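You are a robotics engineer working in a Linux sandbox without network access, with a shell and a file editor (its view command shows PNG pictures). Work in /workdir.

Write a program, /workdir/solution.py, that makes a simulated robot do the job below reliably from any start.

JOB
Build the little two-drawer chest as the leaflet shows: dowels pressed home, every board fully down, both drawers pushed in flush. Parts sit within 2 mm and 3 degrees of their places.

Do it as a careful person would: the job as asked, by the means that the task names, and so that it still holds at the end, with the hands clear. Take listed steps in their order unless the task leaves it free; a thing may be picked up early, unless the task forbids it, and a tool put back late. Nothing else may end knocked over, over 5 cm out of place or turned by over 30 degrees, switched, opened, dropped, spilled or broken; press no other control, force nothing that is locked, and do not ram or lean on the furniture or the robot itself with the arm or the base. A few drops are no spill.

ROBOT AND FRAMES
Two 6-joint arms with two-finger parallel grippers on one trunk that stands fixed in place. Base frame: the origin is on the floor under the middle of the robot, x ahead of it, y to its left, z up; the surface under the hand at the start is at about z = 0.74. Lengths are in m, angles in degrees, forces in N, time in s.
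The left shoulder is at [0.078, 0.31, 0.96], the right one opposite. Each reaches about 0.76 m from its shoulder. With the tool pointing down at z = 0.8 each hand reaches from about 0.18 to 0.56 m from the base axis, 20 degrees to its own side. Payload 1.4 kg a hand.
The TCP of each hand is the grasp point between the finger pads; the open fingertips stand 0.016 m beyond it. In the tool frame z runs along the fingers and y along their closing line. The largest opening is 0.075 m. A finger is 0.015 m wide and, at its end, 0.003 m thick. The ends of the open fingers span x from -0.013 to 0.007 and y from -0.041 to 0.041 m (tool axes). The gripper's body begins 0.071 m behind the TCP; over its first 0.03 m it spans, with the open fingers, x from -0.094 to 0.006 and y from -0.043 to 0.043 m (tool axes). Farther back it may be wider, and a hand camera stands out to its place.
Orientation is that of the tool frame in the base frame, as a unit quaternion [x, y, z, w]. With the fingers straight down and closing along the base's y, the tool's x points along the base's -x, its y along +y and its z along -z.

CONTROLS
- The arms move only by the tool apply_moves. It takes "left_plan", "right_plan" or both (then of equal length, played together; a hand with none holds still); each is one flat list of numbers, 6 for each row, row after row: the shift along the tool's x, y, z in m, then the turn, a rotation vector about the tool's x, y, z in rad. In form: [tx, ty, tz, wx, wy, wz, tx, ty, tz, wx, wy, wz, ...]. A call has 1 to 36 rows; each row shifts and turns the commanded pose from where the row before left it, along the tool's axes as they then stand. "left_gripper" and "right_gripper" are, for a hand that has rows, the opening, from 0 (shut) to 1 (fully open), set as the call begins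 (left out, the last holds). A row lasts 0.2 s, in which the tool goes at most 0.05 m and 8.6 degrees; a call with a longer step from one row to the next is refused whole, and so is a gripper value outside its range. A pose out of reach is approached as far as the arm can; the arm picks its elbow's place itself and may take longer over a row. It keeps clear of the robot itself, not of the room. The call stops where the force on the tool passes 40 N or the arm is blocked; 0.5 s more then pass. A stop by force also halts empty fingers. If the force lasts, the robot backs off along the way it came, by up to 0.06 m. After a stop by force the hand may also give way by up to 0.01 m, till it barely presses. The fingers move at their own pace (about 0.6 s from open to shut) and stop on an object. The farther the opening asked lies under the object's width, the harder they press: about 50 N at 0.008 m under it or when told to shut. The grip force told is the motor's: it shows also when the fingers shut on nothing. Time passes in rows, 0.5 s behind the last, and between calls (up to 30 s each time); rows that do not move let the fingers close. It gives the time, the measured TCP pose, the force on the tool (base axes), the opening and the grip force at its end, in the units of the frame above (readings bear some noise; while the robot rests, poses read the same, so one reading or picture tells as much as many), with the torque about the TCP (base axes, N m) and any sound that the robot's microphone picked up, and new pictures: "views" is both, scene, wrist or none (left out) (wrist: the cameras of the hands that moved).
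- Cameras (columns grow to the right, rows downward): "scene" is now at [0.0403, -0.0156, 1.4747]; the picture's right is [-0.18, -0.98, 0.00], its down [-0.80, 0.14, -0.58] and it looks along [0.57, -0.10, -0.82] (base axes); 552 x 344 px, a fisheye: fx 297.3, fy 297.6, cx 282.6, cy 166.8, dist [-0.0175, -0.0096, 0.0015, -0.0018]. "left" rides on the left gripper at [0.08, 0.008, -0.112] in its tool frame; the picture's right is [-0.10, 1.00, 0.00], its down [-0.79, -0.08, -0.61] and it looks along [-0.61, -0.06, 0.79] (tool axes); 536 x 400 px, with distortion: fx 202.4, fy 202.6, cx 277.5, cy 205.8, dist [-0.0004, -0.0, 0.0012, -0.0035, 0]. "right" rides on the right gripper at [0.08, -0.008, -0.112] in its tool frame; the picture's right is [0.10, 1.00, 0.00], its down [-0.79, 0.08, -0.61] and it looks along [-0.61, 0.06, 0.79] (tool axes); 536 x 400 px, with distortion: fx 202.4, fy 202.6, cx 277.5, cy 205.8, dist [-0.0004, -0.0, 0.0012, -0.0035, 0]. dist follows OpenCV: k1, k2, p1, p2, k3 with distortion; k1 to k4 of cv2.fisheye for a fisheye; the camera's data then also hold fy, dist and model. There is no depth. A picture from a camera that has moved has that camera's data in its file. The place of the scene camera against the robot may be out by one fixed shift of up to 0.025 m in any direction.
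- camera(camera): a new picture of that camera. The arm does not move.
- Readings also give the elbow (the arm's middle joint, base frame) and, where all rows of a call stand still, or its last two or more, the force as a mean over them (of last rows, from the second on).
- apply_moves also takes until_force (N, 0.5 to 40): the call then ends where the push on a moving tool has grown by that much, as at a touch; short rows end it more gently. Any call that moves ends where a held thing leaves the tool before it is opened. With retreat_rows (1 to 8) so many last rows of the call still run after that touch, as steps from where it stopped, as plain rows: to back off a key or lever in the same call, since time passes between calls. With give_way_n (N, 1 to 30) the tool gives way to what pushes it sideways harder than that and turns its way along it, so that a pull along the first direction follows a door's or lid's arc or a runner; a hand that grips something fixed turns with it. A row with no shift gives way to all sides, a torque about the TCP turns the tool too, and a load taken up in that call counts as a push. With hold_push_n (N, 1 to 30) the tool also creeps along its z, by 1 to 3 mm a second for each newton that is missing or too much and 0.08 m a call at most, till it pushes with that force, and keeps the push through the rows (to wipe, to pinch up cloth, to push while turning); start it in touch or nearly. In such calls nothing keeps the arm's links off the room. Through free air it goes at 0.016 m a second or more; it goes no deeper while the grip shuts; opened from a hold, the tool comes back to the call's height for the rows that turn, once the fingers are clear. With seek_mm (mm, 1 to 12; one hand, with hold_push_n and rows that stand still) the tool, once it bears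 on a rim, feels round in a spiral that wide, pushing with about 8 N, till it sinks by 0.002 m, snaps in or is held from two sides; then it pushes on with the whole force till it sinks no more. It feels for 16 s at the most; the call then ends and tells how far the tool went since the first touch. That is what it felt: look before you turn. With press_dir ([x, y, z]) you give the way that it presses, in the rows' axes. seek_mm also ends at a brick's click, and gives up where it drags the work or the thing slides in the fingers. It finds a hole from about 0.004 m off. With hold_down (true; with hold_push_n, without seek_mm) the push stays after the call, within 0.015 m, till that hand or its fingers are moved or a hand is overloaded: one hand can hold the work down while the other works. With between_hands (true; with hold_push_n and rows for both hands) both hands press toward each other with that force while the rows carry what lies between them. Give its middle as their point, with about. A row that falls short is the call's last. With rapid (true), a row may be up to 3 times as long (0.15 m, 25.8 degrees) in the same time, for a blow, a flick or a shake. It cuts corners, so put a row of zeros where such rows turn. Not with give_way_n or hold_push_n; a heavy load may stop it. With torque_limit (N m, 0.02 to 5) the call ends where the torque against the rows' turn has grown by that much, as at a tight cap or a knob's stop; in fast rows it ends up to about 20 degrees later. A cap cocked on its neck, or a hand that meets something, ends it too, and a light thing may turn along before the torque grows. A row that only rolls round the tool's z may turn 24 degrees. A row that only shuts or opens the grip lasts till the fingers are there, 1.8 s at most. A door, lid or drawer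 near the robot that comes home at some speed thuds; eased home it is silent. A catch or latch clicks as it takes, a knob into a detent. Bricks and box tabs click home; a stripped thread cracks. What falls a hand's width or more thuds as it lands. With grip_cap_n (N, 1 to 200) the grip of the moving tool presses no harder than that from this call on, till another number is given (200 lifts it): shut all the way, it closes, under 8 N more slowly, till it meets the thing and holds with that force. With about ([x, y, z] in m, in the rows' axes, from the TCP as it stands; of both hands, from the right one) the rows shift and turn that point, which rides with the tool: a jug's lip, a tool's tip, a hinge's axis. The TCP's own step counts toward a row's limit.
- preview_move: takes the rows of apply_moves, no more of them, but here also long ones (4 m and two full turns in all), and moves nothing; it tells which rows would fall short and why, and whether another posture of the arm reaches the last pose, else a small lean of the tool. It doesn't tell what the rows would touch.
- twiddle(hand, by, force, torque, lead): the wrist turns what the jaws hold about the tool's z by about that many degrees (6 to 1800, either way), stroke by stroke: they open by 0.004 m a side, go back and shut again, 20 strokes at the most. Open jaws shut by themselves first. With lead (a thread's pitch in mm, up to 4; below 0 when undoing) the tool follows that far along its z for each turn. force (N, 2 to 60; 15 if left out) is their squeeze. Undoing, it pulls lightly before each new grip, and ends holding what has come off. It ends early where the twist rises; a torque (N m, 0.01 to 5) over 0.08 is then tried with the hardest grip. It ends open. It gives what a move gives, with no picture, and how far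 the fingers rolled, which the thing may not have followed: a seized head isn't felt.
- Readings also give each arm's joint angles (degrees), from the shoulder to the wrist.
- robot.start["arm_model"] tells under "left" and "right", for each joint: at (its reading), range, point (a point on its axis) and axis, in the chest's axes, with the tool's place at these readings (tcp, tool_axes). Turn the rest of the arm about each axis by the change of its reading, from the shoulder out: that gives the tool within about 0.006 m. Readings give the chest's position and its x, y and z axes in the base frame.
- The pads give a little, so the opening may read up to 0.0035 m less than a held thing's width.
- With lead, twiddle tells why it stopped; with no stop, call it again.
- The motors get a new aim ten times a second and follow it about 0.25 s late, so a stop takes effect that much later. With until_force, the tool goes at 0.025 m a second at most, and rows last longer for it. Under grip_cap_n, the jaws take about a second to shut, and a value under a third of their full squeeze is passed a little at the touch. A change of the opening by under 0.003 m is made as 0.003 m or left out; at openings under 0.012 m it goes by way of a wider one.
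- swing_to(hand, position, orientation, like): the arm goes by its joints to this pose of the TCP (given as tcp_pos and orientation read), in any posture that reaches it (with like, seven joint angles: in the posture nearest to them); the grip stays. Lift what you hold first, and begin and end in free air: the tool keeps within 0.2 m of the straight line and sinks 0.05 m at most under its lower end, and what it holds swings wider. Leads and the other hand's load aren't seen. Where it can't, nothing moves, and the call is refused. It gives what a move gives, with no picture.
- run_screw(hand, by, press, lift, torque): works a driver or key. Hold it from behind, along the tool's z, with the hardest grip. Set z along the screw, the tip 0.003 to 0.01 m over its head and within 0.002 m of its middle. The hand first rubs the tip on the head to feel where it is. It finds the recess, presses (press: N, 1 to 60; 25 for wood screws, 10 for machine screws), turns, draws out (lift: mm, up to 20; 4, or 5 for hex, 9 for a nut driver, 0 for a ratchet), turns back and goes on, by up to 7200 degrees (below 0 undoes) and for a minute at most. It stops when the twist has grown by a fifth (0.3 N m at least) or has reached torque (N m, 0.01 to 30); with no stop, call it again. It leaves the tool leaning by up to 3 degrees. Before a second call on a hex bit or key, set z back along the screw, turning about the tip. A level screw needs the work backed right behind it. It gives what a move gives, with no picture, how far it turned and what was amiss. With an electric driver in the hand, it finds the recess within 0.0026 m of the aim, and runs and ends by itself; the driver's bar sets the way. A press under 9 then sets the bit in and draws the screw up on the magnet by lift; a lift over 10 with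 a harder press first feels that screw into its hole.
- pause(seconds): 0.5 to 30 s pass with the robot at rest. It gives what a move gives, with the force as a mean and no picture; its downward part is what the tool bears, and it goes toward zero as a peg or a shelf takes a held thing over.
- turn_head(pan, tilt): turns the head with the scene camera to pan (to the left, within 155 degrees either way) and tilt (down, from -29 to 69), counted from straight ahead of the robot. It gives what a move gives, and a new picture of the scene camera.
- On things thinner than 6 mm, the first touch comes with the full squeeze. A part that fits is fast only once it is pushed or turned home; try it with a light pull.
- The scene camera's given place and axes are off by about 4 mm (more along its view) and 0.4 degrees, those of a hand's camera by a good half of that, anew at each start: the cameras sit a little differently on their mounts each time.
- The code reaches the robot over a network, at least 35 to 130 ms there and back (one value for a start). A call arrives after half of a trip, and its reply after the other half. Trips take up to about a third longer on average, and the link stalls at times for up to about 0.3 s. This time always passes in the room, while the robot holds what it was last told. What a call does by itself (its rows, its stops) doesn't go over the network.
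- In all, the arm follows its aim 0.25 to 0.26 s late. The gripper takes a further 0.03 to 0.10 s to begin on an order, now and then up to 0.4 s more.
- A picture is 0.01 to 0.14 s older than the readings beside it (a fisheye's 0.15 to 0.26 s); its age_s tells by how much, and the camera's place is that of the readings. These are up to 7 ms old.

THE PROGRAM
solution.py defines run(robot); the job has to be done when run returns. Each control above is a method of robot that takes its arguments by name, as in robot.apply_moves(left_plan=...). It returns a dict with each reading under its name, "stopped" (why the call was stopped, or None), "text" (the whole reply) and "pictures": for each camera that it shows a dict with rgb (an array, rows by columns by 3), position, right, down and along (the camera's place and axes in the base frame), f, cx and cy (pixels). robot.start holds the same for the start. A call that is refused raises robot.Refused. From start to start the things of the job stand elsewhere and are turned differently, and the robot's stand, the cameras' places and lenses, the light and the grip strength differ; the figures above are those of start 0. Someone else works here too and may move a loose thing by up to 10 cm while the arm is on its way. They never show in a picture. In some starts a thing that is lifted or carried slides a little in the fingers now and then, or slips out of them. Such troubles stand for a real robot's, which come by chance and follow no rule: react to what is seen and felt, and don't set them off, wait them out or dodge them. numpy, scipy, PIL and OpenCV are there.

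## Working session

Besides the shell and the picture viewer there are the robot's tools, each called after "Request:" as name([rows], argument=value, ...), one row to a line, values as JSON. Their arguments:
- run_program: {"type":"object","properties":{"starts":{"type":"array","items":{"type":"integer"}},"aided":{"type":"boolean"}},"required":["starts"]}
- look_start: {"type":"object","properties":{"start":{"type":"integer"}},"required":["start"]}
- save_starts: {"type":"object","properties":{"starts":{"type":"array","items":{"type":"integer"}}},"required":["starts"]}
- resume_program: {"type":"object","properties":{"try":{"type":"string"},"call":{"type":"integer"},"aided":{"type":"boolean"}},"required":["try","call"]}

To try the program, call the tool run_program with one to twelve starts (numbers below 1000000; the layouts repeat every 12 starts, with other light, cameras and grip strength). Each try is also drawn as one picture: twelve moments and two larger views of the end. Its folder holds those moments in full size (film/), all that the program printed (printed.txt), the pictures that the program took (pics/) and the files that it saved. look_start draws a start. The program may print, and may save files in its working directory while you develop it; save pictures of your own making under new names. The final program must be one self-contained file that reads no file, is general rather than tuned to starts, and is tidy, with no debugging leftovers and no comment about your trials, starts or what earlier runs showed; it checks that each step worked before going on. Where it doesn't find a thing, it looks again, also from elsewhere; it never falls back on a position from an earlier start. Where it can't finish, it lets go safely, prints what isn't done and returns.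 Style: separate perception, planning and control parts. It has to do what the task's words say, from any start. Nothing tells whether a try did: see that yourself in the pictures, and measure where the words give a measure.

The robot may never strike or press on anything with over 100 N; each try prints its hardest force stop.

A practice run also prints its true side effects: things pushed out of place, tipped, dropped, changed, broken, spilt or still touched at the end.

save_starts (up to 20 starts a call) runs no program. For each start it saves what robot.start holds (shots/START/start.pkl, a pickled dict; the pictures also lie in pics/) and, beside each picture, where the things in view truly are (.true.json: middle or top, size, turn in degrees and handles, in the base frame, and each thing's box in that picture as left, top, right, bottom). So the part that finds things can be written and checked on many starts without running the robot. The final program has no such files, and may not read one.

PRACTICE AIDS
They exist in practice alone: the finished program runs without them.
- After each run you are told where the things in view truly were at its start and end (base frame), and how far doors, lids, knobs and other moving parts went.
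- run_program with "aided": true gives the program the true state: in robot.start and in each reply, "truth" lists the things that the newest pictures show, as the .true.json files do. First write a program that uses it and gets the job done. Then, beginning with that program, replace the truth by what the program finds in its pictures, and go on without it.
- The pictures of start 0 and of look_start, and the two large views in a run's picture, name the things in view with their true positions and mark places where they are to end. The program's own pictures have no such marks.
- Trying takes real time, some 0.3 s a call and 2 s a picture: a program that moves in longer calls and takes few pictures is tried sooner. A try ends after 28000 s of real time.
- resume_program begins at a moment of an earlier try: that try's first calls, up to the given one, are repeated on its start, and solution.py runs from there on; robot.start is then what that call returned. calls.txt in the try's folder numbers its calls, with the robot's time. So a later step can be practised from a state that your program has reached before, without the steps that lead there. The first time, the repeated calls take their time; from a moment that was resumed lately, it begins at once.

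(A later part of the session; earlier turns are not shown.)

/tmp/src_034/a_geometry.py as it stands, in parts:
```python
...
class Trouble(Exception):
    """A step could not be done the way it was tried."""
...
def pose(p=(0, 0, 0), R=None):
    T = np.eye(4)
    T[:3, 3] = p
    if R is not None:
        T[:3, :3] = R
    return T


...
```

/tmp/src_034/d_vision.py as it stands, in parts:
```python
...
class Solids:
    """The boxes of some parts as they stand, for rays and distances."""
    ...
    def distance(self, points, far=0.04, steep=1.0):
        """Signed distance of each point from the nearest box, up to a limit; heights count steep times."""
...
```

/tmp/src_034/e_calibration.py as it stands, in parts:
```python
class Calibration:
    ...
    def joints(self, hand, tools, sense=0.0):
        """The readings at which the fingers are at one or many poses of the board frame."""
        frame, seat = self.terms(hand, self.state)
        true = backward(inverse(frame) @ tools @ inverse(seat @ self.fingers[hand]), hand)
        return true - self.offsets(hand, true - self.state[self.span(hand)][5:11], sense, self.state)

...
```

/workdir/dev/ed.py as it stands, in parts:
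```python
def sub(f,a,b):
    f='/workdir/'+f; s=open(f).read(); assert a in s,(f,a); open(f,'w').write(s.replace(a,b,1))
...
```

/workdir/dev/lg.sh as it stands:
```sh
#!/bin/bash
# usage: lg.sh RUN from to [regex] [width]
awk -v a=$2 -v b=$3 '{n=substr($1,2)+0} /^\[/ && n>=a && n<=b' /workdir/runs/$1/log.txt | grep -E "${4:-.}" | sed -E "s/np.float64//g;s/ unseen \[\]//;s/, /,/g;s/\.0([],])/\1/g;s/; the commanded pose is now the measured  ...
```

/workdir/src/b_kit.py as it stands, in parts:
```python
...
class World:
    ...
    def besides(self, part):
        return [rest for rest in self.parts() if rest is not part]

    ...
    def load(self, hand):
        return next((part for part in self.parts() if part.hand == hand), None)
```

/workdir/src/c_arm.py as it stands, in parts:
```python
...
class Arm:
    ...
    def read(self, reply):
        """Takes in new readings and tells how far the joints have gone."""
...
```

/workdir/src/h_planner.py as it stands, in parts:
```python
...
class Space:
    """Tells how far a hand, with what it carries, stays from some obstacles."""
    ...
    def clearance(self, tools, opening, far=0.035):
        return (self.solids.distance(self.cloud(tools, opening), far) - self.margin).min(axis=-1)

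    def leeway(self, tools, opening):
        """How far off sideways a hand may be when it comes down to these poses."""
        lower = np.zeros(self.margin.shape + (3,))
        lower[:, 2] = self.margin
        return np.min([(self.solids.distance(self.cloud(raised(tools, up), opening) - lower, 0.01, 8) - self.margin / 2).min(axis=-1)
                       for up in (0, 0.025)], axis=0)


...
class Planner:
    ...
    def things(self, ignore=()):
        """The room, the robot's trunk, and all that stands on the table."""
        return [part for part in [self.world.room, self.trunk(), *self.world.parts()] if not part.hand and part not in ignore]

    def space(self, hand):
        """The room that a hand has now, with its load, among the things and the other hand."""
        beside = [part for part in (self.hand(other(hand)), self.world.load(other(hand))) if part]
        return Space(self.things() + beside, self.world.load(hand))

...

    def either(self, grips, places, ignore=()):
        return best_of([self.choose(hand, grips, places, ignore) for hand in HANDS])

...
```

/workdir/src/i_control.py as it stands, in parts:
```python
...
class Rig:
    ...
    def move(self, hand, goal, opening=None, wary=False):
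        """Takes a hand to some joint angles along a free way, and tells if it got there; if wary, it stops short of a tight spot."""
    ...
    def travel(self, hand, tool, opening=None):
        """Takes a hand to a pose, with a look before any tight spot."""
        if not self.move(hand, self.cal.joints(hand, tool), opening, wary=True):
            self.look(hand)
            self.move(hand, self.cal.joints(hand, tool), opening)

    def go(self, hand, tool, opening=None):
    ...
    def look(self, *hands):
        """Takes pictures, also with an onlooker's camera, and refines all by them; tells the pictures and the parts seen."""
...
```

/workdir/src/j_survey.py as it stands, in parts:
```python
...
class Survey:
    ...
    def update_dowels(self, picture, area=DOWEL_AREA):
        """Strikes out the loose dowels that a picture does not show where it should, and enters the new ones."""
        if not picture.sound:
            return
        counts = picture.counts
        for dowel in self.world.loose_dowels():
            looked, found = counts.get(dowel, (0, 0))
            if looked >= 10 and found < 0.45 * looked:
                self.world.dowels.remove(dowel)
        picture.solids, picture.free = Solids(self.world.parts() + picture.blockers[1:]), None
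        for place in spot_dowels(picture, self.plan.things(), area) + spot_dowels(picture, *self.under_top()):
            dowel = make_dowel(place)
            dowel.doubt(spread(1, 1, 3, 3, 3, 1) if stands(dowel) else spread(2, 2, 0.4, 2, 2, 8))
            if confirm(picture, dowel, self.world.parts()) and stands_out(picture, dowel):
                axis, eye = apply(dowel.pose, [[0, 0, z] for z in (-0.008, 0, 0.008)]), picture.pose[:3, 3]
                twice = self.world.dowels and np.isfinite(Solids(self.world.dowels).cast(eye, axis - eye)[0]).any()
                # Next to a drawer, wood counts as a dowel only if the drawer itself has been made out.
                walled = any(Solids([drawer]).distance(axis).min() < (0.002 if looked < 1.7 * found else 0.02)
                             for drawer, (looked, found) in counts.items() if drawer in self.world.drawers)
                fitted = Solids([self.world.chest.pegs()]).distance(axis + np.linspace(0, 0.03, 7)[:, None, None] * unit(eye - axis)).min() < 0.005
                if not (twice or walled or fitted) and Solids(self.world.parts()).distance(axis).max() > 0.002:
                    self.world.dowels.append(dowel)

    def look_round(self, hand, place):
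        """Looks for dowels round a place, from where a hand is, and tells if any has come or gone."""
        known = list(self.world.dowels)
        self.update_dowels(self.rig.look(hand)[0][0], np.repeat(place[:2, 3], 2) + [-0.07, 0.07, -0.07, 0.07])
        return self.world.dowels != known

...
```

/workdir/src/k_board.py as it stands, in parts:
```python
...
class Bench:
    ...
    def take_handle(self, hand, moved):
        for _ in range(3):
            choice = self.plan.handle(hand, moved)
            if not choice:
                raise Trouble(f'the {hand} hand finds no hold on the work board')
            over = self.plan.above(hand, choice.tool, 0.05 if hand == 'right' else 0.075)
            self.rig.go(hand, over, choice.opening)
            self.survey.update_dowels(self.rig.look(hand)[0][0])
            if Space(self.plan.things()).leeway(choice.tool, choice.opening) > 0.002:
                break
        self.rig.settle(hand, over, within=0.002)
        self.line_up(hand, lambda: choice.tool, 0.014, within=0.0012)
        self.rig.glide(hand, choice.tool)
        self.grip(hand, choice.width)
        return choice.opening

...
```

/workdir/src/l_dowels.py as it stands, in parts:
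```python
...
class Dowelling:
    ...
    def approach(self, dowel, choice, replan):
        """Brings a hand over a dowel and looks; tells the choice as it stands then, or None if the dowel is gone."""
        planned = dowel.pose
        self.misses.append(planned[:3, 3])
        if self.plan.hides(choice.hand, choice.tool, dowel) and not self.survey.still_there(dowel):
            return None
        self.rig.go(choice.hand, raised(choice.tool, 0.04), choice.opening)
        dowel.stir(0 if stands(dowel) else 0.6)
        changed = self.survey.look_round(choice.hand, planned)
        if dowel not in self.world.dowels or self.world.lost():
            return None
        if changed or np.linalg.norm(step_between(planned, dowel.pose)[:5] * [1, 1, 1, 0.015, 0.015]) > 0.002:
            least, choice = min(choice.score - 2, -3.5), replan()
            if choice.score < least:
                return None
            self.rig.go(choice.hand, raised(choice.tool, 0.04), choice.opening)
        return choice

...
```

```bash
cd /workdir; cat > /tmp/f.py <<'EOF'
import pickle,sys,numpy as np
L=pickle.load(open(f'/workdir/runs/{sys.argv[1]}/log.pkl','rb')); h=sys.argv[4]
for i in range(int(sys.argv[2]),int(sys.argv[3])+1):
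    n,k,r=L[i]; p=np.reshape(k.get(h+'_plan',[0]*6),(-1,6))
    print(i,n,len(p),(p[:,:3].sum(0)*1000).round(1),(p[:,3:].sum(0)*57.3).round(1),np.round(np.array(r[h+'_tcp_pos'])*1000,1),np.round(r[h+'_wrist_force']),np.round(r[h+'_joint angles'],1),r.get('heard') or '')
EOF
python3 /tmp/f.py 040_start142 279 304 left; python3 /tmp/f.py 040_start146 497 510 left
```

```text
279 apply_moves 1 [0. 0. 0.] [0. 0. 0.] [453.3 -70.7 835.5] [-3.  4.  0.] [42.6 62.4  0.  42.6 56.7 89.6  7.6] 
280 apply_moves 6 [ 0.3  2.2 21.6] [-1.   0.2 -0.9] [456.8 -71.3 814.1] [ 2. -1.  2.] [42.5 65.5  0.  41.3 55.6 90.4  8.7] 
281 apply_moves 3 [0.8 0.6 0.4] [-0.2  0.4  0. ] [457.5 -71.4 809.9] [ 6. -5.  0.] [42.5 66.5  0.  40.3 56.  90.5  8.7] 
282 apply_moves 4 [-0.8 -0.  -6.5] [ 0.  -0.1 -0. ] [456.9 -70.8 814.3] [ 2. -3. -2.] [42.5 66.2  0.  39.8 56.8 90.5  8.7] 
283 apply_moves 1 [0. 0. 0.] [0. 0. 0.] [456.9 -70.8 814.4] [ 3. -3. -2.] [42.5 66.2  0.  39.8 56.8 90.5  8.7] 
284 apply_moves 4 [2.3 0.3 5.5] [-0.2  1.5  0. ] [458.3 -71.5 814.7] [-5.  4.  0.] [42.5 68.9  0.  34.3 60.5 90.8  8.7] 
285 apply_moves 5 [-5.5 -2.9 -5. ] [ 1.4 -1.3  1. ] [458.1 -70.9 816.3] [ 4. -4.  0.] [42.4 68.5  0.  34.7 60.4 90.4  8.6] 
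286 apply_moves 3 [ 0.4 -1.5  1.5] [ 0.2 -0.1  0.1] [457.2 -72.2 813. ] [ 5. -5. -1.] [42.5 68.4  0.  35.7 59.4 90.1  8.5] 
287 apply_moves 4 [ 1.6  3.6 -2.4] [-1.2  0.4  0. ] [458.7 -73.2 821. ] [-5.  5.  0.] [42.5 67.8  0.  35.  60.  90.4  8.5] 
288 apply_moves 4 [1.3 1.3 7.5] [-0.   0.1 -0.1] [460.2 -72.3 814.6] [-6.  5. -0.] [42.5 68.2  0.  35.7 58.9 90.6  8.5] 
289 apply_moves 4 [ 4.2 -2.9  0.4] [0.7 1.  0.1] [456.9 -71.7 811.5] [ 2. -1.  0.] [42.6 68.5  0.  35.7 59.4 90.4  8.5] 
290 apply_moves 1 [0. 0. 0.] [0. 0. 0.] [456.9 -71.6 811.5] [ 2. -1.  1.] [42.6 68.5  0.  35.7 59.4 90.4  8.5] 
291 apply_moves 3 [-3.6 -2.5 -1.4] [0.3 0.  0.1] [457.1 -73.6 811.6] [ 2. -2.  1.] [42.7 70.4  0.  32.  61.6 90.4  8.5] 
292 apply_moves 3 [-1.7 -0.6 -1.8] [ 0.2 -0.3  0. ] [455.5 -72.  811.8] [ 4. -3. -0.] [42.7 70.7  0.  31.3 62.7 90.3  8.5] 
293 apply_moves 4 [-6.5 -2.  -5.6] [ 0.2 -1.5  0.1] [458.8 -77.  819.5] [-0.  0. -0.] [42.7 70.2  0.  30.7 62.2 90.2  8.5] 
294 apply_moves 3 [2.8 1.6 3. ] [-0.1  0.4 -0.1] [458.4 -74.5 816.4] [ 3. -3. -0.] [42.6 69.   0.  33.8 60.4 90.1  8.5] 
295 apply_moves 4 [1.5 4.6 2.3] [-0.9  0.5 -0.2] [460.3 -73.5 813.1] [ 2. -3. -1.] [42.4 70.7  0.  31.1 61.8 90.2  8.4] 
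296 apply_moves 4 [-1.9  0.  -2.4] [-0.  -0.7 -0. ] [458.8 -72.6 814.8] [ 6. -5. -1.] [42.5 70.3  0.  31.4 62.1 90.3  8.5] 
297 apply_moves 1 [0. 0. 0.] [0. 0. 0.] [458.9 -72.9 815.1] [ 6. -5. -0.] [42.5 69.9  0.  32.2 61.5 90.3  8.5] 
298 apply_moves 11 [ 3.1 -0.4 14.9] [-0.4  0.9  0.2] [459.8 -75.7 799.7] [ 5. -4. -1.] [42.6 72.9  0.  29.7 61.5 90.4  8.5] 
299 swing_to 1 [0 0 0] [0. 0. 0.] [462.7 -78.4 805.1] [ 4. -4.  4.] [42.6 72.3  0.  29.8 60.9 90.4  8.5] 
300 apply_moves 1 [0 0 0] [0. 0. 0.] [462.6 -78.3 805. ] [ 3. -2.  2.] [42.6 72.2  0.  29.9 60.8 90.4  8.5] 
301 apply_moves 1 [0 0 0] [0. 0. 0.] [462.6 -78.3 805. ] [ 2. -2.  2.] [42.6 72.2  0.  29.9 60.8 90.4  8.5] 
302 apply_moves 1 [0 0 0] [0. 0. 0.] [462.6 -78.3 805. ] [ 3. -1.  2.] [42.6 72.2  0.  29.9 60.8 90.4  8.5] 
303 swing_to 1 [0 0 0] [0. 0. 0.] [462.6 -78.3 805.3] [ 4. -4.  4.] [42.6 72.2  0.  29.9 60.8 90.4  8.5] 
304 apply_moves 2 [-0.1 -0.  -0.3] [ 0. -0.  0.] [462.6 -78.3 805.3] [-0. -0.  1.] [42.6 72.2  0.  30.  60.8 90.4  8.5] 
497 apply_moves 1 [0. 0. 0.] [0. 0. 0.] [652.1  12.7 813.2] [ 2. -2.  0.] [ 26.1  69.9   0.   42.3  22.8  86.6 -16.7] 
498 apply_moves 13 [ -26.1 -103.4  -41.7] [37.7 -8.5 36.7] [542.2 -22.3 843.1] [-3.  0. -2.] [ 26.4  60.7   0.   49.9  44.8  51.2 -60.2] 
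499 apply_moves 1 [0. 0. 0.] [0. 0. 0.] [543.5 -23.4 845.1] [-3.  2. -2.] [ 26.4  60.7   0.   49.6  44.8  51.1 -60.3] 
500 apply_moves 8 [25.5 -3.6 26.6] [ 0.2 -0.2 -0.4] [541.2 -24.7 823.2] [-2.  8. 15.] [ 25.8  62.    0.   53.   40.1  48.  -60. ] 
501 apply_moves 1 [0. 0. 0.] [0. 0. 0.] [541.2 -24.7 823.2] [-3.  8. 15.] [ 25.8  62.    0.   53.   40.1  48.  -60. ] 
502 swing_to 1 [0 0 0] [0. 0. 0.] [541.7 -24.1 826.3] [-3.  3.  4.] [ 25.6  61.7   0.   53.   40.1  47.7 -59.9] 
503 apply_moves 9 [33.3 -2.9 36.9] [-0.7  3.1  1.5] [541.4 -24.9 824.1] [2. 3. 7.] [ 24.9  61.9   0.   54.2  38.1  44.7 -58.9] 
504 swing_to 1 [0 0 0] [0. 0. 0.] [542.1 -23.7 825.1] [2. 1. 1.] [ 24.9  62.    0.   53.7  38.8  44.9 -59.2] 
505 apply_moves 2 [ 0.1  0.7 -1.6] [0.  0.2 0.1] [543.3 -23.8 826.4] [-5.  1. -0.] [ 24.8  62.    0.   53.4  38.8  44.8 -59.2] 
506 apply_moves 8 [-30.4   3.4 -27.4] [-0.  -0.5  0.6] [546.1 -21.2 861.5] [-2.  1. -1.] [ 24.4  60.6   0.   48.2  45.7  44.7 -59.8] 
507 swing_to 1 [0 0 0] [0. 0. 0.] [546.  -21.2 861.6] [-1.  0. -1.] [ 24.4  60.6   0.   48.1  45.8  44.7 -59.8] 
508 apply_moves 1 [0 0 0] [0. 0. 0.] [546.1 -21.2 861.8] [-1. -0. -1.] [ 24.4  60.6   0.   48.1  45.8  44.7 -59.8] 
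509 apply_moves 1 [0 0 0] [0. 0. 0.] [546.1 -20.9 862.3] [-0. -1. -0.] [ 24.4  60.5   0.   48.1  45.8  44.7 -59.8] 
510 apply_moves 13 [71.4 67.8 51.5] [-35.5  35.9   3.3] [636.3  20.8 801.5] [1. 0. 1.] [ 30.8  69.    0.   47.   25.9  96.8 -54.5] 
```

```bash
cd /workdir; cat dev/cr.py | head -30; python3 dev/cr.py 040_start146 2 0.6 497l 499l 501l 511l
```

```text
import sys,cv2,numpy as np
# usage: cr.py run cols scale name[:x,y,w,h]... : montage of overlays
run,cols,sc=sys.argv[1],int(sys.argv[2]),float(sys.argv[3]); ims=[]
import glob
for a in sys.argv[4:]:
    n,*c=a.split(':'); f=glob.glob(f'/workdir/runs/{run}/ov/{int(n.rstrip("lr")):04d}_{n[-1] if n[-1] in "lr" else "?"}.jpg')[0]; im=cv2.imread(f)
    if c: x,y,w,h=map(int,c[0].split(',')); im=im[y:y+h,x:x+w]
    im=cv2.resize(im,None,fx=sc,fy=sc,interpolation=cv2.INTER_AREA); cv2.putText(im,n,(5,im.shape[0]-6),0,0.5,(0,255,255),1); ims.append(im)
H=max(i.shape[0] for i in ims);W=max(i.shape[1] for i in ims)
ims=[cv2.copyMakeBorder(i,0,H-i.shape[0],0,W-i.shape[1],0) for i in ims]
while len(ims)%cols: ims.append(np.zeros_like(ims[0]))
cv2.imwrite('/tmp/a.png',np.vstack([np.hstack(ims[r:r+cols]) for r in range(0,len(ims),cols)]))
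```

View /tmp/a.png

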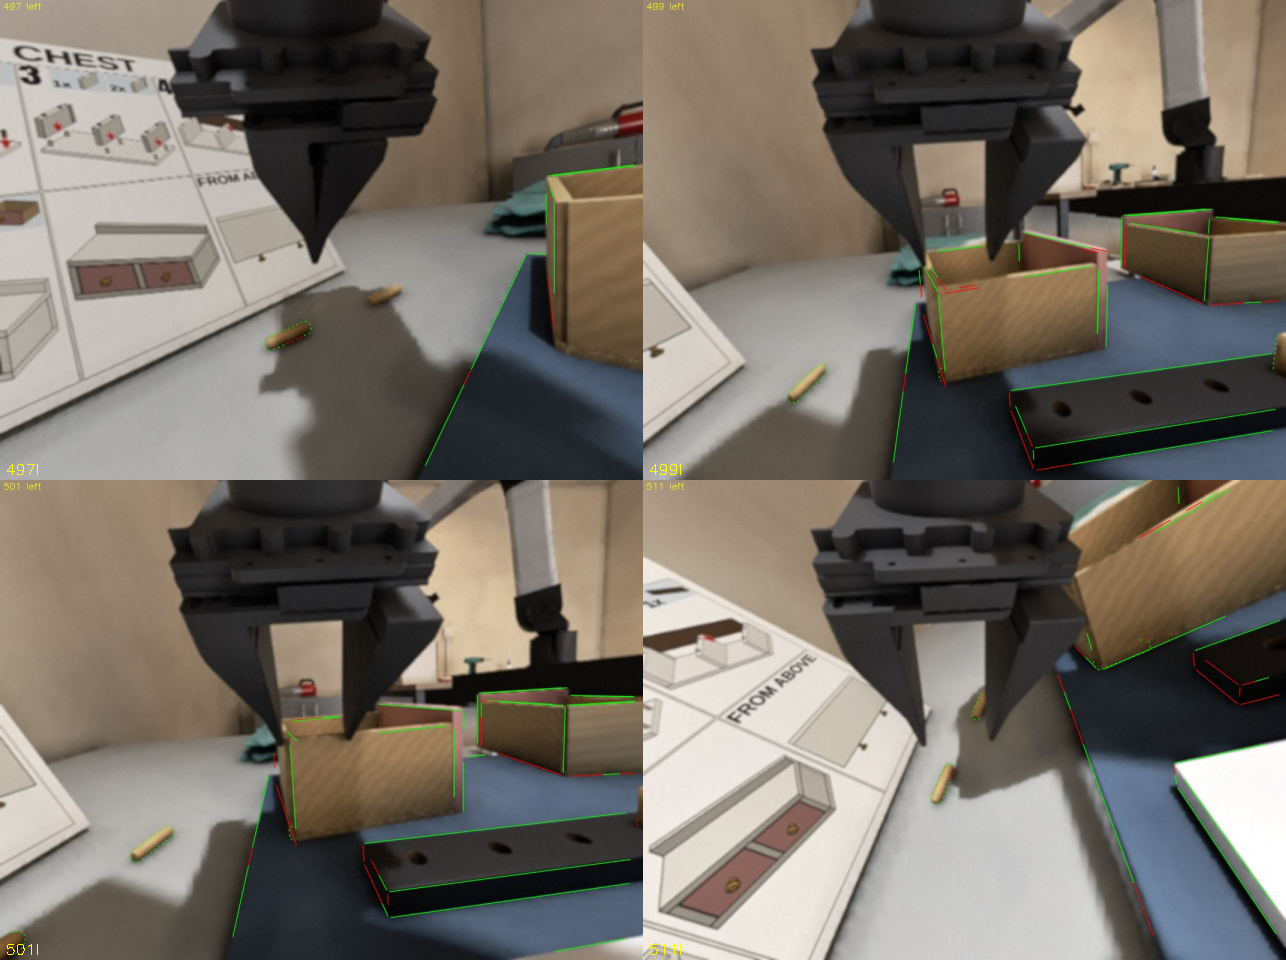

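```bash
cd /workdir; dev/lg.sh 040_start149 776 888 'hover|lower|TROUB|==|press' 200 | head -70
```

```text
776 == misfit back 0.4 ([57.7,0.8,17],[1.7,1.9,89.9]) ([143,-0.5,54],181,0) chest ([85.1,-0.1,0.3],[-0,0.1,0.4]) ([85,-0.5,8],0,0)
776 == join back ([57.7,0.8,17],[1.7,1.9,89.9]) ([143,-0.5,54],181,0) ([85.1,-0.1,0.3],[-0,0.1,0.4]) ([85,-0.5,8],0,0)
776 == take top ([-99.7,0.5,25],[0,-0,0.2]) ([-99,0.3,45],0,0) left -0.4 [61.5,3.3,35.7] [ 0.   -0.21 -0.98]
813 hover top ([0.1,0,103.8],[0.1,-0,0.1]) ([86,2.5,123],0,0) q [-19,46,60,70,10,71]
814 lower top 4.7 stays 3.8 ([1,-0.5,100.3],[-0,-0.3,0.1]) [4,-2,8]
815 lower top 8.1 stays 1.6 ([0.7,0.3,101.5],[0,0.1,0.1]) [5,-2,9]
816 lower top 9.3 stays 1.0 ([1.9,0.6,102],[-0,-0.1,0.1]) [5,-4,3]
817 lower top 9.8 stays -0.7 ([0.7,2.2,101],[-0,-0.3,0.1]) [5,-3,3]
818 lower top 8.8 stays 0.0 ([0.1,0.4,100.6],[-0.1,-0.5,-0.2]) [-1,1,-2]
819 lower top 8.4 stays 0.3 ([-0.3,-1.3,100.6],[-0.1,-0.3,-0.3]) [-4,4,4]
820 lower top 8.4 stays 0.6 ([-0.4,-2.4,100.8],[-0,0.2,-0.3]) [-4,3,5]
821 lower top 8.6 stays 0.7 ([0.3,-1.4,101.1],[0,0.4,-0.2]) [-4,2,4]
822 lower top 8.9 stays 0.1 ([0.4,1.4,100.9],[-0,0.2,0]) [5,-4,4]
823 lower top 8.7 stays 0.4 ([0.2,1.6,100.9],[-0,-0.1,0]) [6,-3,4]
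824 lower top 1.2 stays 5.7 ([-0,1.1,98.7],[-0.1,-0.1,0]) [-2,0,14]
835 hover top ([0.3,-0.8,106.1],[0,-0.1,0.1]) ([86,2.5,125],0,0) q [-20,46,60,70,10,71]
836 lower top 4.7 stays 3.7 ([0.8,-0.5,100.2],[-0,-0.3,0]) [4,-3,10]
837 lower top 8.0 stays 0.7 ([0.8,0.8,100.5],[0,0,0.1]) [-4,-1,6]
838 lower top 8.3 stays 0.8 ([1,1,101],[0.1,0.7,0.1]) [-4,-1,4]
839 lower top 8.8 stays -0.9 ([0.3,1.9,99.6],[-0.2,-0.6,0.1]) [6,-4,10]
840 lower top 7.4 stays 1.1 ([-0.1,-0,100.4],[-0.2,-0.5,-0.1]) [6,-2,11]
841 lower top 8.2 stays 0.2 ([-0.3,-1.4,100.2],[-0.1,-0.3,-0]) [4,2,12]
842 lower top 8.0 stays 0.7 ([-0.3,-1.5,100.5],[0,0.4,-0]) [-3,2,9]
843 lower top 8.3 stays 0.4 ([0.7,-1.5,100.5],[0.1,0.5,-0]) [-4,2,6]
844 lower top 8.3 stays -0.2 ([0.7,3.5,99.9],[-0,0.1,0.2]) [1,-2,9]
845 lower top 7.7 stays 0.2 ([0.3,2.2,99.7],[-0.1,-0.2,0.1]) [5,-2,8]
846 lower top 1.2 stays 4.2 ([-0.5,0.5,97.2],[-0,-0.2,-0.1]) [3,1,22]
851 hover top ([0.7,0.5,103.4],[0.3,-0,-0.1]) ([86,3.5,123],0,0) q [-20,46,60,69,10,71]
852 lower top 4.7 stays 5.1 ([2.5,-0.3,101.5],[0.1,-0.4,-0.2]) [4,0,4]
853 lower top 9.3 stays -0.1 ([1.8,-0.1,101],[-0,-0.2,-0.1]) [4,-2,9]
854 lower top 8.8 stays -0.0 ([1.5,2.4,100.5],[-0,-0.2,0.1]) [-5,1,-1]
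855 lower top 8.3 stays 0.3 ([1.8,2.2,100.4],[-0.2,-0.8,0.1]) [8,-2,5]
856 lower top 8.1 stays 0.3 ([0.3,-0.2,100.2],[-0.3,-0.6,-0.2]) [3,2,7]
857 lower top 8.0 stays 1.2 ([-0.2,-2.4,101],[-0.1,-0.1,-0.3]) [-3,3,5]
858 lower top 8.8 stays 0.5 ([-0.1,-2.5,101.1],[-0,0.1,-0.3]) [-4,1,2]
859 lower top 8.9 stays 0.7 ([0.9,-1.1,101.4],[-0,0.3,-0.1]) [-3,2,2]
860 lower top 9.2 stays 0.3 ([0.8,2.4,101.2],[-0.1,0.3,-0]) [6,-2,4]
861 lower top 9.0 stays 0.1 ([0.3,2.6,100.9],[-0.1,-0.4,-0.1]) [6,-3,4]
862 lower top 1.2 stays 5.2 ([0.1,-0.3,98.1],[-0.2,-0.5,-0]) [4,0,18]
865 TROUBLE the top has not found its pegs
865 == recover 
877 hover top ([-0,0.1,104.3],[0.1,-0,0.1]) ([85,0.5,124],1,0) q [-20,45,61,69,10,70]
878 lower top 4.7 stays 0.3 ([0.2,-0.8,96.8],[-0.1,-0.1,0.1]) [2,0,-2]
879 lower top 1.2 stays -1.0 ([-0.2,-0.2,92],[-0,-0.1,0.1]) [4,-2,2]
880 press l (12,) None [2,-1,8] [146,0.1,110.8] [([84.7,-0.6,90],[-0.2,-0.2,0.5])]
888 == misfit top 1.1 ([-1,0.2,92.5],[0,-0.4,0.3]) ([85,0.5,112],1,0) chest ([85.4,0.1,-0.2],[-0.1,0,0.1]) ([85,-0.5,8],0,0)
888 == join top ([-1,0.2,92.5],[0,-0.4,0.3]) ([85,0.5,112],1,0) ([85.4,0.1,-0.2],[-0.1,0,0.1]) ([85,-0.5,8],0,0)
888 == take drawer ([60.9,-323.7,0.1],[-0,-0.2,-4.8]) ([110.7,-328.1,36],-5,0) right -0.6 [4,-3.3,70.7] [ 0.    0.21 -0.98]
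```

```bash
cd /workdir; dev/lg.sh 040_start143 925 975 'hover|glide|TROUB|==' 200 | head -40;  dev/lg.sh 040_start146 900 935 'hover|glide|TROUB|==' 200 | head -30
```

```text
935 hover back ([62.9,-8.8,101.7],[-2.4,-2.2,-89.6]) ([148,-5,138],1,3) q [13,47,54,69,-36,-74]
936 glide back [[5.4,115.8,-7.5],[7,-132.9,5]] [6,1,0]
937 glide back [[5,122.6,-8.7],[8.2,-126.1,3.5]] [-3,-1,0]
938 glide back [[-5.8,121.2,-12.9],[2.9,-127.3,0.9]] [6,1,4]
939 glide back [[-7.7,121.4,-9],[3.7,-126.9,5.1]] [-6,-1,-2]
940 glide back [[-7.9,121.6,-11.9],[3.3,-126.7,1.9]] [7,2,0]
940 TROUBLE the back has not found the first groove
942 == recover 
963 hover back ([62.7,-7.3,103.7],[-2.2,-2.2,-89.4]) ([148,-4,140],1,3) q [13,47,54,69,-36,-74]
964 glide back [[8.6,116.6,-3.4],[10.7,-132.1,9.3]] [6,1,-1]
965 glide back [[4.6,121.3,-9.4],[8.7,-127.3,3.3]] [1,0,0]
966 glide back [[-3.3,122.1,-11.5],[3.4,-126.5,1.6]] [0,1,0]
967 glide back [[-5,122.3,-10.2],[3.8,-126.2,3.1]] [-1,0,-1]
969 glide back [[0.1,123.9,-6.9],[6.8,-124.6,7]] [3,-1,-2]
970 glide back [[0.9,127.7,-10.5],[6,-121,1]] [3,0,4]
971 glide back [[0.5,126.7,-13.9],[-1.6,-122,-2.6]] [6,1,0]
972 glide back [[0.9,124.4,-15.3],[-1.1,-124.3,-3.9]] [-6,-2,-1]
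974 glide back [[0.5,121.7,-17],[-0.1,-127.3,-15.9]] [-1,0,-1]
907 hover back ([63.2,8.6,100.6],[2.2,2.3,-90.7]) ([150,11,137],0,3) q [-14,41,62,71,16,78]
908 glide back [[7.1,132.7,5.4],[3.9,-115.9,-7.8]] [4,-1,0]
909 glide back [[7,125.9,1.3],[4.4,-122.7,-11.5]] [0,1,1]
910 glide back [[2.4,127.3,3.4],[-6.9,-121.1,-10.5]] [-2,1,-2]
911 glide back [[5.4,126.6,4],[-5.1,-121.8,-9.8]] [-4,1,-2]
912 glide back [[3.8,127.1,2.8],[-6,-121.3,-11.1]] [2,0,1]
912 TROUBLE the back has not found the first groove
914 == recover 
924 hover back ([62.7,8.9,100.5],[2.4,2.6,-90.4]) ([149,10,137],1,3) q [-14,41,62,71,15,78]
925 glide back [[6.8,132.7,4.6],[5.5,-115.9,-8]] [3,-1,0]
926 glide back [[6.6,126.5,1.1],[5,-122.2,-11.2]] [0,1,1]
927 glide back [[6.5,126.3,5.1],[-1.2,-122.2,-8]] [6,-1,0]
929 glide back [[4.5,124.1,4.5],[-0.7,-124.5,-9.7]] [-4,1,-1]
930 glide back [[3.7,123.6,-0.5],[-0.2,-125,-13.8]] [4,-1,3]
931 glide back [[-2.2,124,-3.5],[0.1,-124.7,-16.1]] [5,-1,-1]
932 glide back [[-1.8,123.9,-6.3],[0.4,-124.9,-16.7]] [-4,0,-1]
934 glide back [[0,124.5,-14.4],[0.7,-124.5,-15.2]] [-2,-1,-2]
```

```bash
cd /workdir; for r in 141 142 149; do grep -B60 -A25 "TROUBLE no loose" runs/040_start$r/log.txt | grep "dowels\|== pick\|== nudge\|TROUB\|== take\|still" | cut -c1-260; echo; done
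```

```text
[378 730s] == nudge [275.6, -249.8, -5.5] [274.0, -251.0, -5.0] right -1.2 known 2 empty 2
[388 755s] dowels [([94.7, -250.3, 2.4], [84.0, -158.0, 4.0]), ([267.0, -249.9, -4.2], [267.0, -253.0, -5.0])]
[388 755s] == nudge [267.0, -249.9, -4.2] [267.0, -253.0, -5.0] right -0.8 known 2 empty 2
[401 778s] dowels [([94.7, -250.3, 2.4], [84.0, -158.0, 4.0]), ([259.8, -252.4, -4.2], [260.0, -255.0, -5.0])]
[401 778s] == pick [259.8, -252.4, -4.2] [260.0, -255.0, -5.0] right -2.8 True known 2 empty 2
[450 869s] TROUBLE no loose dowel can be taken
[457 893s] dowels [([85.0, -157.6, 3.8], [84.0, -158.0, 4.0])]
[457 893s] == pick [85.0, -157.6, 3.8] [84.0, -158.0, 4.0] right -3.2 True known 1 empty 1
[474 922s] == pick [-141.1, -62.0, 44.0] [-140.0, -61.0, 44.0] right -0.2 False known 1 empty 1

[431 858s] TROUBLE the left hand does not reach
[487 966s] TROUBLE no loose dowel can be taken
[493 980s] dowels [([284.4, -87.3, -2.4], [288.0, -83.0, -5.0])]
[493 980s] == pick [284.4, -87.3, -2.4] [288.0, -83.0, -5.0] right -2.8 True known 1 empty 1
[512 1013s] == pick [-126.8, -24.2, 44.2] [-127.0, -24.0, 44.0] right -0.2 False known 1 empty 1

[378 770s] == pick [77.1, -199.8, 4.4] [43.0, 0.5, 21.0] left -4.6 True known 2 empty 2
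[398 814s] == pick [-109.6, -89.9, 44.2] [-108.9, -89.9, 44.0] right -0.2 False known 2 empty 2
[448 915s] TROUBLE no loose dowel can be taken
[453 925s] dowels [([-20.5, -205.6, 3.7], [-18.8, -205.8, 4.0])]
[455 930s] == still_there [-20.4, -205.4, 3.9] True
[455 930s] == take drawer ([-133.6, -280.2, 0.2], [-0.0, -0.1, 0.0]) ([-83.3, -280.1, 36.0], 0.0, 0) left -0.2 [56.7, 52.6, 60.7] [ 0.21  0.   -0.98]
[472 956s] == pick [-20.4, -205.2, 3.9] [-18.8, -205.8, 4.0] left -1.0 True known 1 empty 1
```

```bash
cd /workdir; cat > /tmp/e.py <<'EOF'
exec(open('/workdir/dev/ed.py').read())
sub(I,'''            self.look(hand)
            self.move(hand, self.cal.joints(hand, tool), opening)
''','''            before = self.plan.space(hand).clearance(tool, self.arms[hand].width)
            self.look(hand)
            if self.plan.space(hand).clearance(tool, self.arms[hand].width) < min(before - 0.002, 0):
                raise Trouble(f'something is in the way of the {hand} hand')
            self.move(hand, self.cal.joints(hand, tool), opening)
''')
sub(H,'''    def either(self, grips''','''    def leeway(self, choice, ignore=()):
        return Space(self.things(ignore)).leeway(choice.tool, choice.opening)

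    def either(self, grips''')
sub(K,"Space(self.plan.things()).leeway(choice.tool, choice.opening) > 0.002","self.plan.leeway(choice) > 0.002")
sub(L,"        planned = dowel.pose\n        self.misses","        planned, leeway = dowel.pose, self.plan.leeway(choice, [dowel])\n        self.misses")
sub(L,"changed = self.survey.look_round(choice.hand, planned)\n","changed = self.survey.look_round(choice.hand, planned) or self.plan.leeway(choice, [dowel]) < min(leeway - 0.0015, 0.003)\n")
sub(J,"            if looked >= 10 and found < 0.45 * looked:\n","            buried = Solids(self.world.besides(dowel)).distance(dowel.pose[None, :3, 3]).min() < 0.001\n            if buried or looked >= 10 and found < 0.45 * looked:\n")
EOF
python3 /tmp/e.py; cat src/f_search.py
```

```text
def log_colours(picture):
    """Log colours of a picture, with its white taken as zero."""
    rgb = cv2.GaussianBlur(picture.rgb, (0, 0), 0.7)
    light = rgb.mean(axis=2)
    bright = (light > np.percentile(light, 85)) & (rgb.max(axis=2) < 250)
    white = np.median(rgb[bright], axis=0) if bright.sum() > 200 else np.full(3, 240.0)
    return np.log((rgb + 6) / (white + 6)).astype(np.float32)


def find_board(picture, level):
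    """The board's rough pose in the base frame, from its blue in a scene picture; or None."""
    r, g, b = cv2.split(log_colours(picture))
    blue = ((b - r > 0.22) & (b - g > 0.04) & (g - r > 0.04) & (b > -2.2)).astype(np.float32)
    white = ((r > -0.3) & (b > -0.3)).astype(np.float32)
    x, y = np.meshgrid(np.arange(-0.2, 0.21, 0.012), np.arange(-0.378, 0.39, 0.012))
    x, y = x.ravel(), y.ravel()
    inside = (np.abs(x) < 0.18) & (np.abs(y) < 0.35)
    slab = (np.abs(y) < 0.12) & ((np.abs(x - 0.085) < 0.055) | (np.abs(x + 0.1) < 0.055))
    points = np.c_[x, y, np.where(slab, np.where(x > 0, 0.017, 0.04), 0.0)]
    wants_blue = np.where(inside, np.where(slab, -1.0, 1.0), -1.5)

    def score(places):
        turns = np.array([rot_z(a) for a in places[:, 2]])
        world = np.einsum('nij,pj->npi', turns, points) + np.c_[places[:, :2], np.full(len(places), level)][:, None]
        pixels = picture.project(world)[0]
        return picture.sample(pixels, blue) @ wants_blue + 0.5 * picture.sample(pixels, white) @ slab

    places = np.array(list(itertools.product(np.arange(0.3, 0.72, 0.03), np.arange(-0.3, 0.41, 0.03), [-0.15, 0, 0.15])))
    best = places[score(places).argmax()]
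    for size in (0.012, 0.006, 0.003):
        steps = np.arange(-2, 3) * size
        places = best + np.array(list(itertools.product(steps, steps, 4 * steps)))
        scores = score(places)
        best = places[scores.argmax()]
    return pose([best[0], best[1], level], rot_z(best[2])) if scores.max() > 0.12 * inside.sum() else None


def ramp(values, low, high):
    return np.clip((values - low) / (high - low), 0, 1)


@functools.lru_cache(4)
def likeness(picture):
    """How much each pixel looks like wood (first layer) and like a drawer's pink front (second)."""
    r, g, b = cv2.split(log_colours(picture))
    lit = ramp(r, -2.7, -2.2)
    wood = ramp(r - b, 0.15, 0.36) * ramp(g - b, 0.07, 0.2) * lit
    pink = ramp(r - g, 0.09, 0.18) * ramp((r - g) - 1.6 * (g - b), -0.03, 0.06) * ramp(g - b, -0.36, -0.24) * lit
    return np.dstack([wood, pink])


def sight(picture, points):
    """How well a picture shows each point: 0 if hidden or outside, 1 if near and in the open."""
    if picture.free is None:
        grid = np.stack(np.meshgrid(*(np.arange(0, n, 3) for n in picture.size)), axis=-1)
        depth = picture.solids.cast(picture.pose[:3, 3], picture.rays(grid))[0]
        picture.free = cv2.erode(np.minimum(depth, 9).astype(np.float32), np.ones((2, 2)))
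    pixels, depth = picture.project(points)
    cells = np.clip(np.nan_to_num(pixels / 3 + 1), 0, np.array(picture.free.shape[::-1]) - 1).astype(int)
    seen = picture.inside(pixels, 6) & (depth > 0.04) & (picture.free[cells[..., 1], cells[..., 0]] > depth - 0.002)
    return pixels, seen * np.minimum(1, picture.focal[0] * 0.0009 / np.maximum(depth, 0.01)) ** 2


def plan_view(picture, points):
    """The likeness to wood at a grid of points, and how well the picture shows them."""
    pixels, seen = sight(picture, points)
    return picture.sample(pixels, likeness(picture))[..., 0], seen


def stencil(boxes, angle, cell, radius):
    """A mask of rectangles (x0, x1, y0, y1 in millimetres), turned about the middle of the mask."""
    steps = np.arange(-radius, radius + 1) * cell / MM
    x, y = np.meshgrid(steps, steps, indexing='ij')
    u, v = x * np.cos(angle) + y * np.sin(angle), y * np.cos(angle) - x * np.sin(angle)
    soft = cell / MM / 2
    return np.max([ramp(np.minimum(np.minimum(u - x0, x1 - u), np.minimum(v - y0, y1 - v)), -soft, soft)
                   for x0, x1, y0, y1 in boxes], axis=0).astype(np.float32)


def cover(values, known, mask, usual):
    """Mean of the known values under a mask, at each place; the usual value stands for the rest."""
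    share = cv2.filter2D((known * (values - usual)).astype(np.float32), -1, mask / mask.sum())
    return usual + share


def peaks(scores, least, apart, count):
    """Places (turn, row, column) of the best scores, each some cells apart from the better ones."""
    best, found = scores.max(axis=0), []
    while len(found) < count and best.max() > least:
        i, j = np.unravel_index(best.argmax(), best.shape)
        found.append((scores[:, i, j].argmax(), i, j))
        best[max(i - apart, 0):i + apart + 1, max(j - apart, 0):j + apart + 1] = -np.inf
    return found


def field(cell, area):
    """A grid of points over an area (x0, x1, y0, y1) of the board's plane."""
    x, y = np.meshgrid(np.arange(*area[:2], cell), np.arange(*area[2:], cell), indexing='ij')
    return np.stack([x, y, 0 * x], axis=-1)


def resting_places(parts, area, cell):
    """A grid of points where the middle of a lying dowel could be, and which of them are open to one."""
    points = field(cell, area)
    height, closed = np.full(points.shape[:-1], -1.0), np.zeros(points.shape[:-1], bool)
    for part in parts:
        local = apply(inverse(part.pose), points + [0, 0, part.pose[2, 3]])[..., :2]
        for lo, hi, colour in part.boxes + [box for box in part.bulk if box[2] == OTHER]:
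            over = np.all((local >= lo[:2]) & (local <= hi[:2]), axis=-1)
            height = np.where(over, np.maximum(height, part.pose[2, 3] + hi[2]), height)
            closed |= over & (part.name == 'drawer')
    points[..., 2] = np.maximum(height, TABLE * MM) + 0.0045
    return points, (height > -0.5) & (height < 0.045) & ~closed


def drawer_evidence(picture, area):
    """Rays of a picture that reach the board's level in the area, and what their pixels look like."""
    pixels = np.stack(np.meshgrid(*(np.arange(0, n, 2) for n in picture.size)), axis=-1).reshape(-1, 2)
    points = picture.on_level(pixels, 0.002)
    near = np.all((points[:, :2] > np.array(area[0::2]) - [0, 0.1]) & (points[:, :2] < np.array(area[1::2]) + 0.1), axis=1)
    pixels = pixels[near & (sight(picture, points)[1] > 0)]
    return picture.pose[:3, 3], picture.rays(pixels), likeness(picture)[pixels[:, 1], pixels[:, 0]]


def drawer_match(evidence, places):
    """How well a drawer at each place (x, y, turn) explains the wood and pink pixels."""
    eye, rays, like = evidence
    c, s = np.cos(places[:, 2:]), np.sin(places[:, 2:])
    dx, dy = eye[0] - places[:, :1], eye[1] - places[:, 1:2]
    start = [c * dx + s * dy + 0.06, c * dy - s * dx, eye[2]]
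    slope = [1 / (v + 1e-9) for v in (c * rays[:, 0] + s * rays[:, 1], c * rays[:, 1] - s * rays[:, 0], rays[:, 2])]

    def meet(*box):
        ends = [[(box[2 * i + j] * MM - start[i]) * slope[i] for j in (0, 1)] for i in range(3)]
        enter = [np.minimum(*pair) for pair in ends]
        first = np.maximum(np.maximum(enter[0], enter[1]), enter[2])
        last = np.minimum(np.minimum(np.maximum(*ends[0]), np.maximum(*ends[1])), np.maximum(*ends[2]))
        return np.where(first < last, first, np.inf), first > enter[2]

    front, (body, through_wall) = meet(0, 8, -55, 55, 0, 73)[0], meet(8, 119, -50, 50, 0, 63)
    pink = np.isfinite(front) & ~(through_wall & (body < front))
    wood = np.isfinite(body) & ~pink
    return pink @ (2 * like[:, 1] + 0.2 * like[:, 0] - 0.6) + wood @ (like[:, 0] + 0.2 * like[:, 1] - 0.45)


def spot_drawer(picture, area):
    """The pose at which a drawer best explains what the known things do not; or None."""
    eye, rays, like = drawer_evidence(picture, area)
    spots = (eye + rays * (0.04 - eye[2]) / rays[:, 2:])[:, :2]
    middles = field(0.014, area).reshape(-1, 3)[:, :2]
    filled = np.array([like[np.abs(spots - middle).max(axis=1) < 0.04].sum() for middle in middles])
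    middles = middles[np.argsort(-filled)[:80]]
    near = np.abs(spots[:, None] - middles).max(axis=2).min(axis=1) < 0.11
    places = np.array([[x, y, a] for x, y in middles for a in np.arange(0, 360, 15) * DEG])
    for size in (0.006, 0.004, 0.002, 0):
        scores = np.concatenate([drawer_match((eye, rays[near], like[near]), batch)
                                 for batch in np.array_split(places, len(places) // 60 + 1)])
        best = places[np.argsort(-scores)[:8]]
        places = np.repeat(best, 25, axis=0) + np.random.default_rng(0).normal(size=(200, 3)) * [size, size, 14 * size]
        places = np.vstack([best, places])
    return pose([*best[0, :2], 0], rot_z(best[0, 2])) @ pose([-0.06, 0, 0]) if scores.max() > 60 else None


def spot_dowels(picture, parts, area):
    """Poses at which a dowel may stand in the holder or lie on one of the parts or on the table."""
    found = []
    for x, y in HOLDER_HOLES:
        wood, seen = plan_view(picture, np.array([[[x, y, z] for z in (19, 22, 25, 28, 30)]]) * MM)
        if seen.min() > 0.1 and wood.mean() > 0.5:
            found.append(pose((x * MM, y * MM, 0.018)))
    cell, angles = 0.0015, np.arange(0, 180, 12) * DEG
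    points, open_ = resting_places(parts, area, cell)
    wood, seen = plan_view(picture, points)
    known = (seen > 0.05) & open_
    ring = [(-13, 13, 8, 11), (-13, 13, -11, -8), (19, 23, -5, 5), (-23, -19, -5, 5)]
    scores = np.array([cover(wood, known, stencil([(-13, 13, -2.5, 2.5)], angle, cell, 16), 0.2)
                       - 0.7 * cover(wood, known, stencil(ring, angle, cell, 16), 0.1) for angle in angles])
    return found + [pose(points[i, j], rot_z(angles[k]) @ rot_y(np.pi / 2)) for k, i, j in peaks(scores, 0.36, 4, 16)]


def stands_out(picture, dowel):
    """Whether a picture shows wood within the outline of a dowel, and something else all round it."""
    pixels, depth = picture.project(apply(dowel.pose, dowel.rounds[0][0]))
    shape = np.zeros(picture.rgb.shape[:2], np.uint8)
    cv2.fillConvexPoly(shape, cv2.convexHull(np.round(16 * pixels).astype(np.int32)), 1, shift=4)
    away = cv2.distanceTransform(1 - shape, cv2.DIST_L2, 3) * depth.mean() / picture.focal[0]
    wood, shares = likeness(picture)[..., 0], []
    for area, inner in ((shape > 0, True), ((away > 0.002) & (away < 0.0045), False)):
        rows, columns = np.nonzero(area)
        if len(rows) < 12:
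            return False
        hit, box, _ = picture.solids.cast(picture.pose[:3, 3], picture.rays(np.c_[columns, rows]))
        telling = hit > depth.mean() - 0.004 if inner else ~np.isin(picture.solids.colour[box], (WOOD, PINK))
        if telling.mean() < 0.4:
            return False
        shares.append(wood[rows, columns][telling].mean())
    return shares[0] > 0.5 and shares[1] < 0.22


def confirm(picture, part, others):
    """Fits a newly spotted part to one picture, and tells if its outline is there."""
    place, cov = picture.pose, picture.cov
    picture.cov = spread(0.1, 0.1, 0.1, 0.03, 0.03, 0.03)
    seen = refine([picture], [part], [part], others + picture.blockers)
    picture.pose, picture.cov = place, cov
    return bool(seen) and picture.counts[part][1] >= 8


def track_down(picture, part, others, places, doubt, share=0.5):
    """The pose, near one of some places, at which a picture shows most of a part's outline; None unless that is well over a share of it."""
    best = 5, None
    for place in places:
        twin = part.at(place)
        twin.doubt(doubt)
        if confirm(picture, twin, others):
            looked, found = picture.counts[twin]
            best = max(best, (found - share * looked, twin.pose), key=lambda option: option[0])
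    return best[1]


def spot_fingers(picture, width, at):
    """How far the open fingers stand from their expected pose in the camera's frame; or None."""
    view = copy.copy(picture)
    view.pose, view.cov = np.eye(4), spread(0.01, 0.01, 0.01, 0.001, 0.001, 0.001)
    tips = make_fingertips(width, at)
    tips.cov = spread(2.5, 2, 2.5, 0.2, 0.2, 0.2)
    body = Part('body', HAND_BOXES[:1], at=at, edges=False)
    return step_between(at, tips.pose) if refine([view], [tips], [tips], [body]) else None
```

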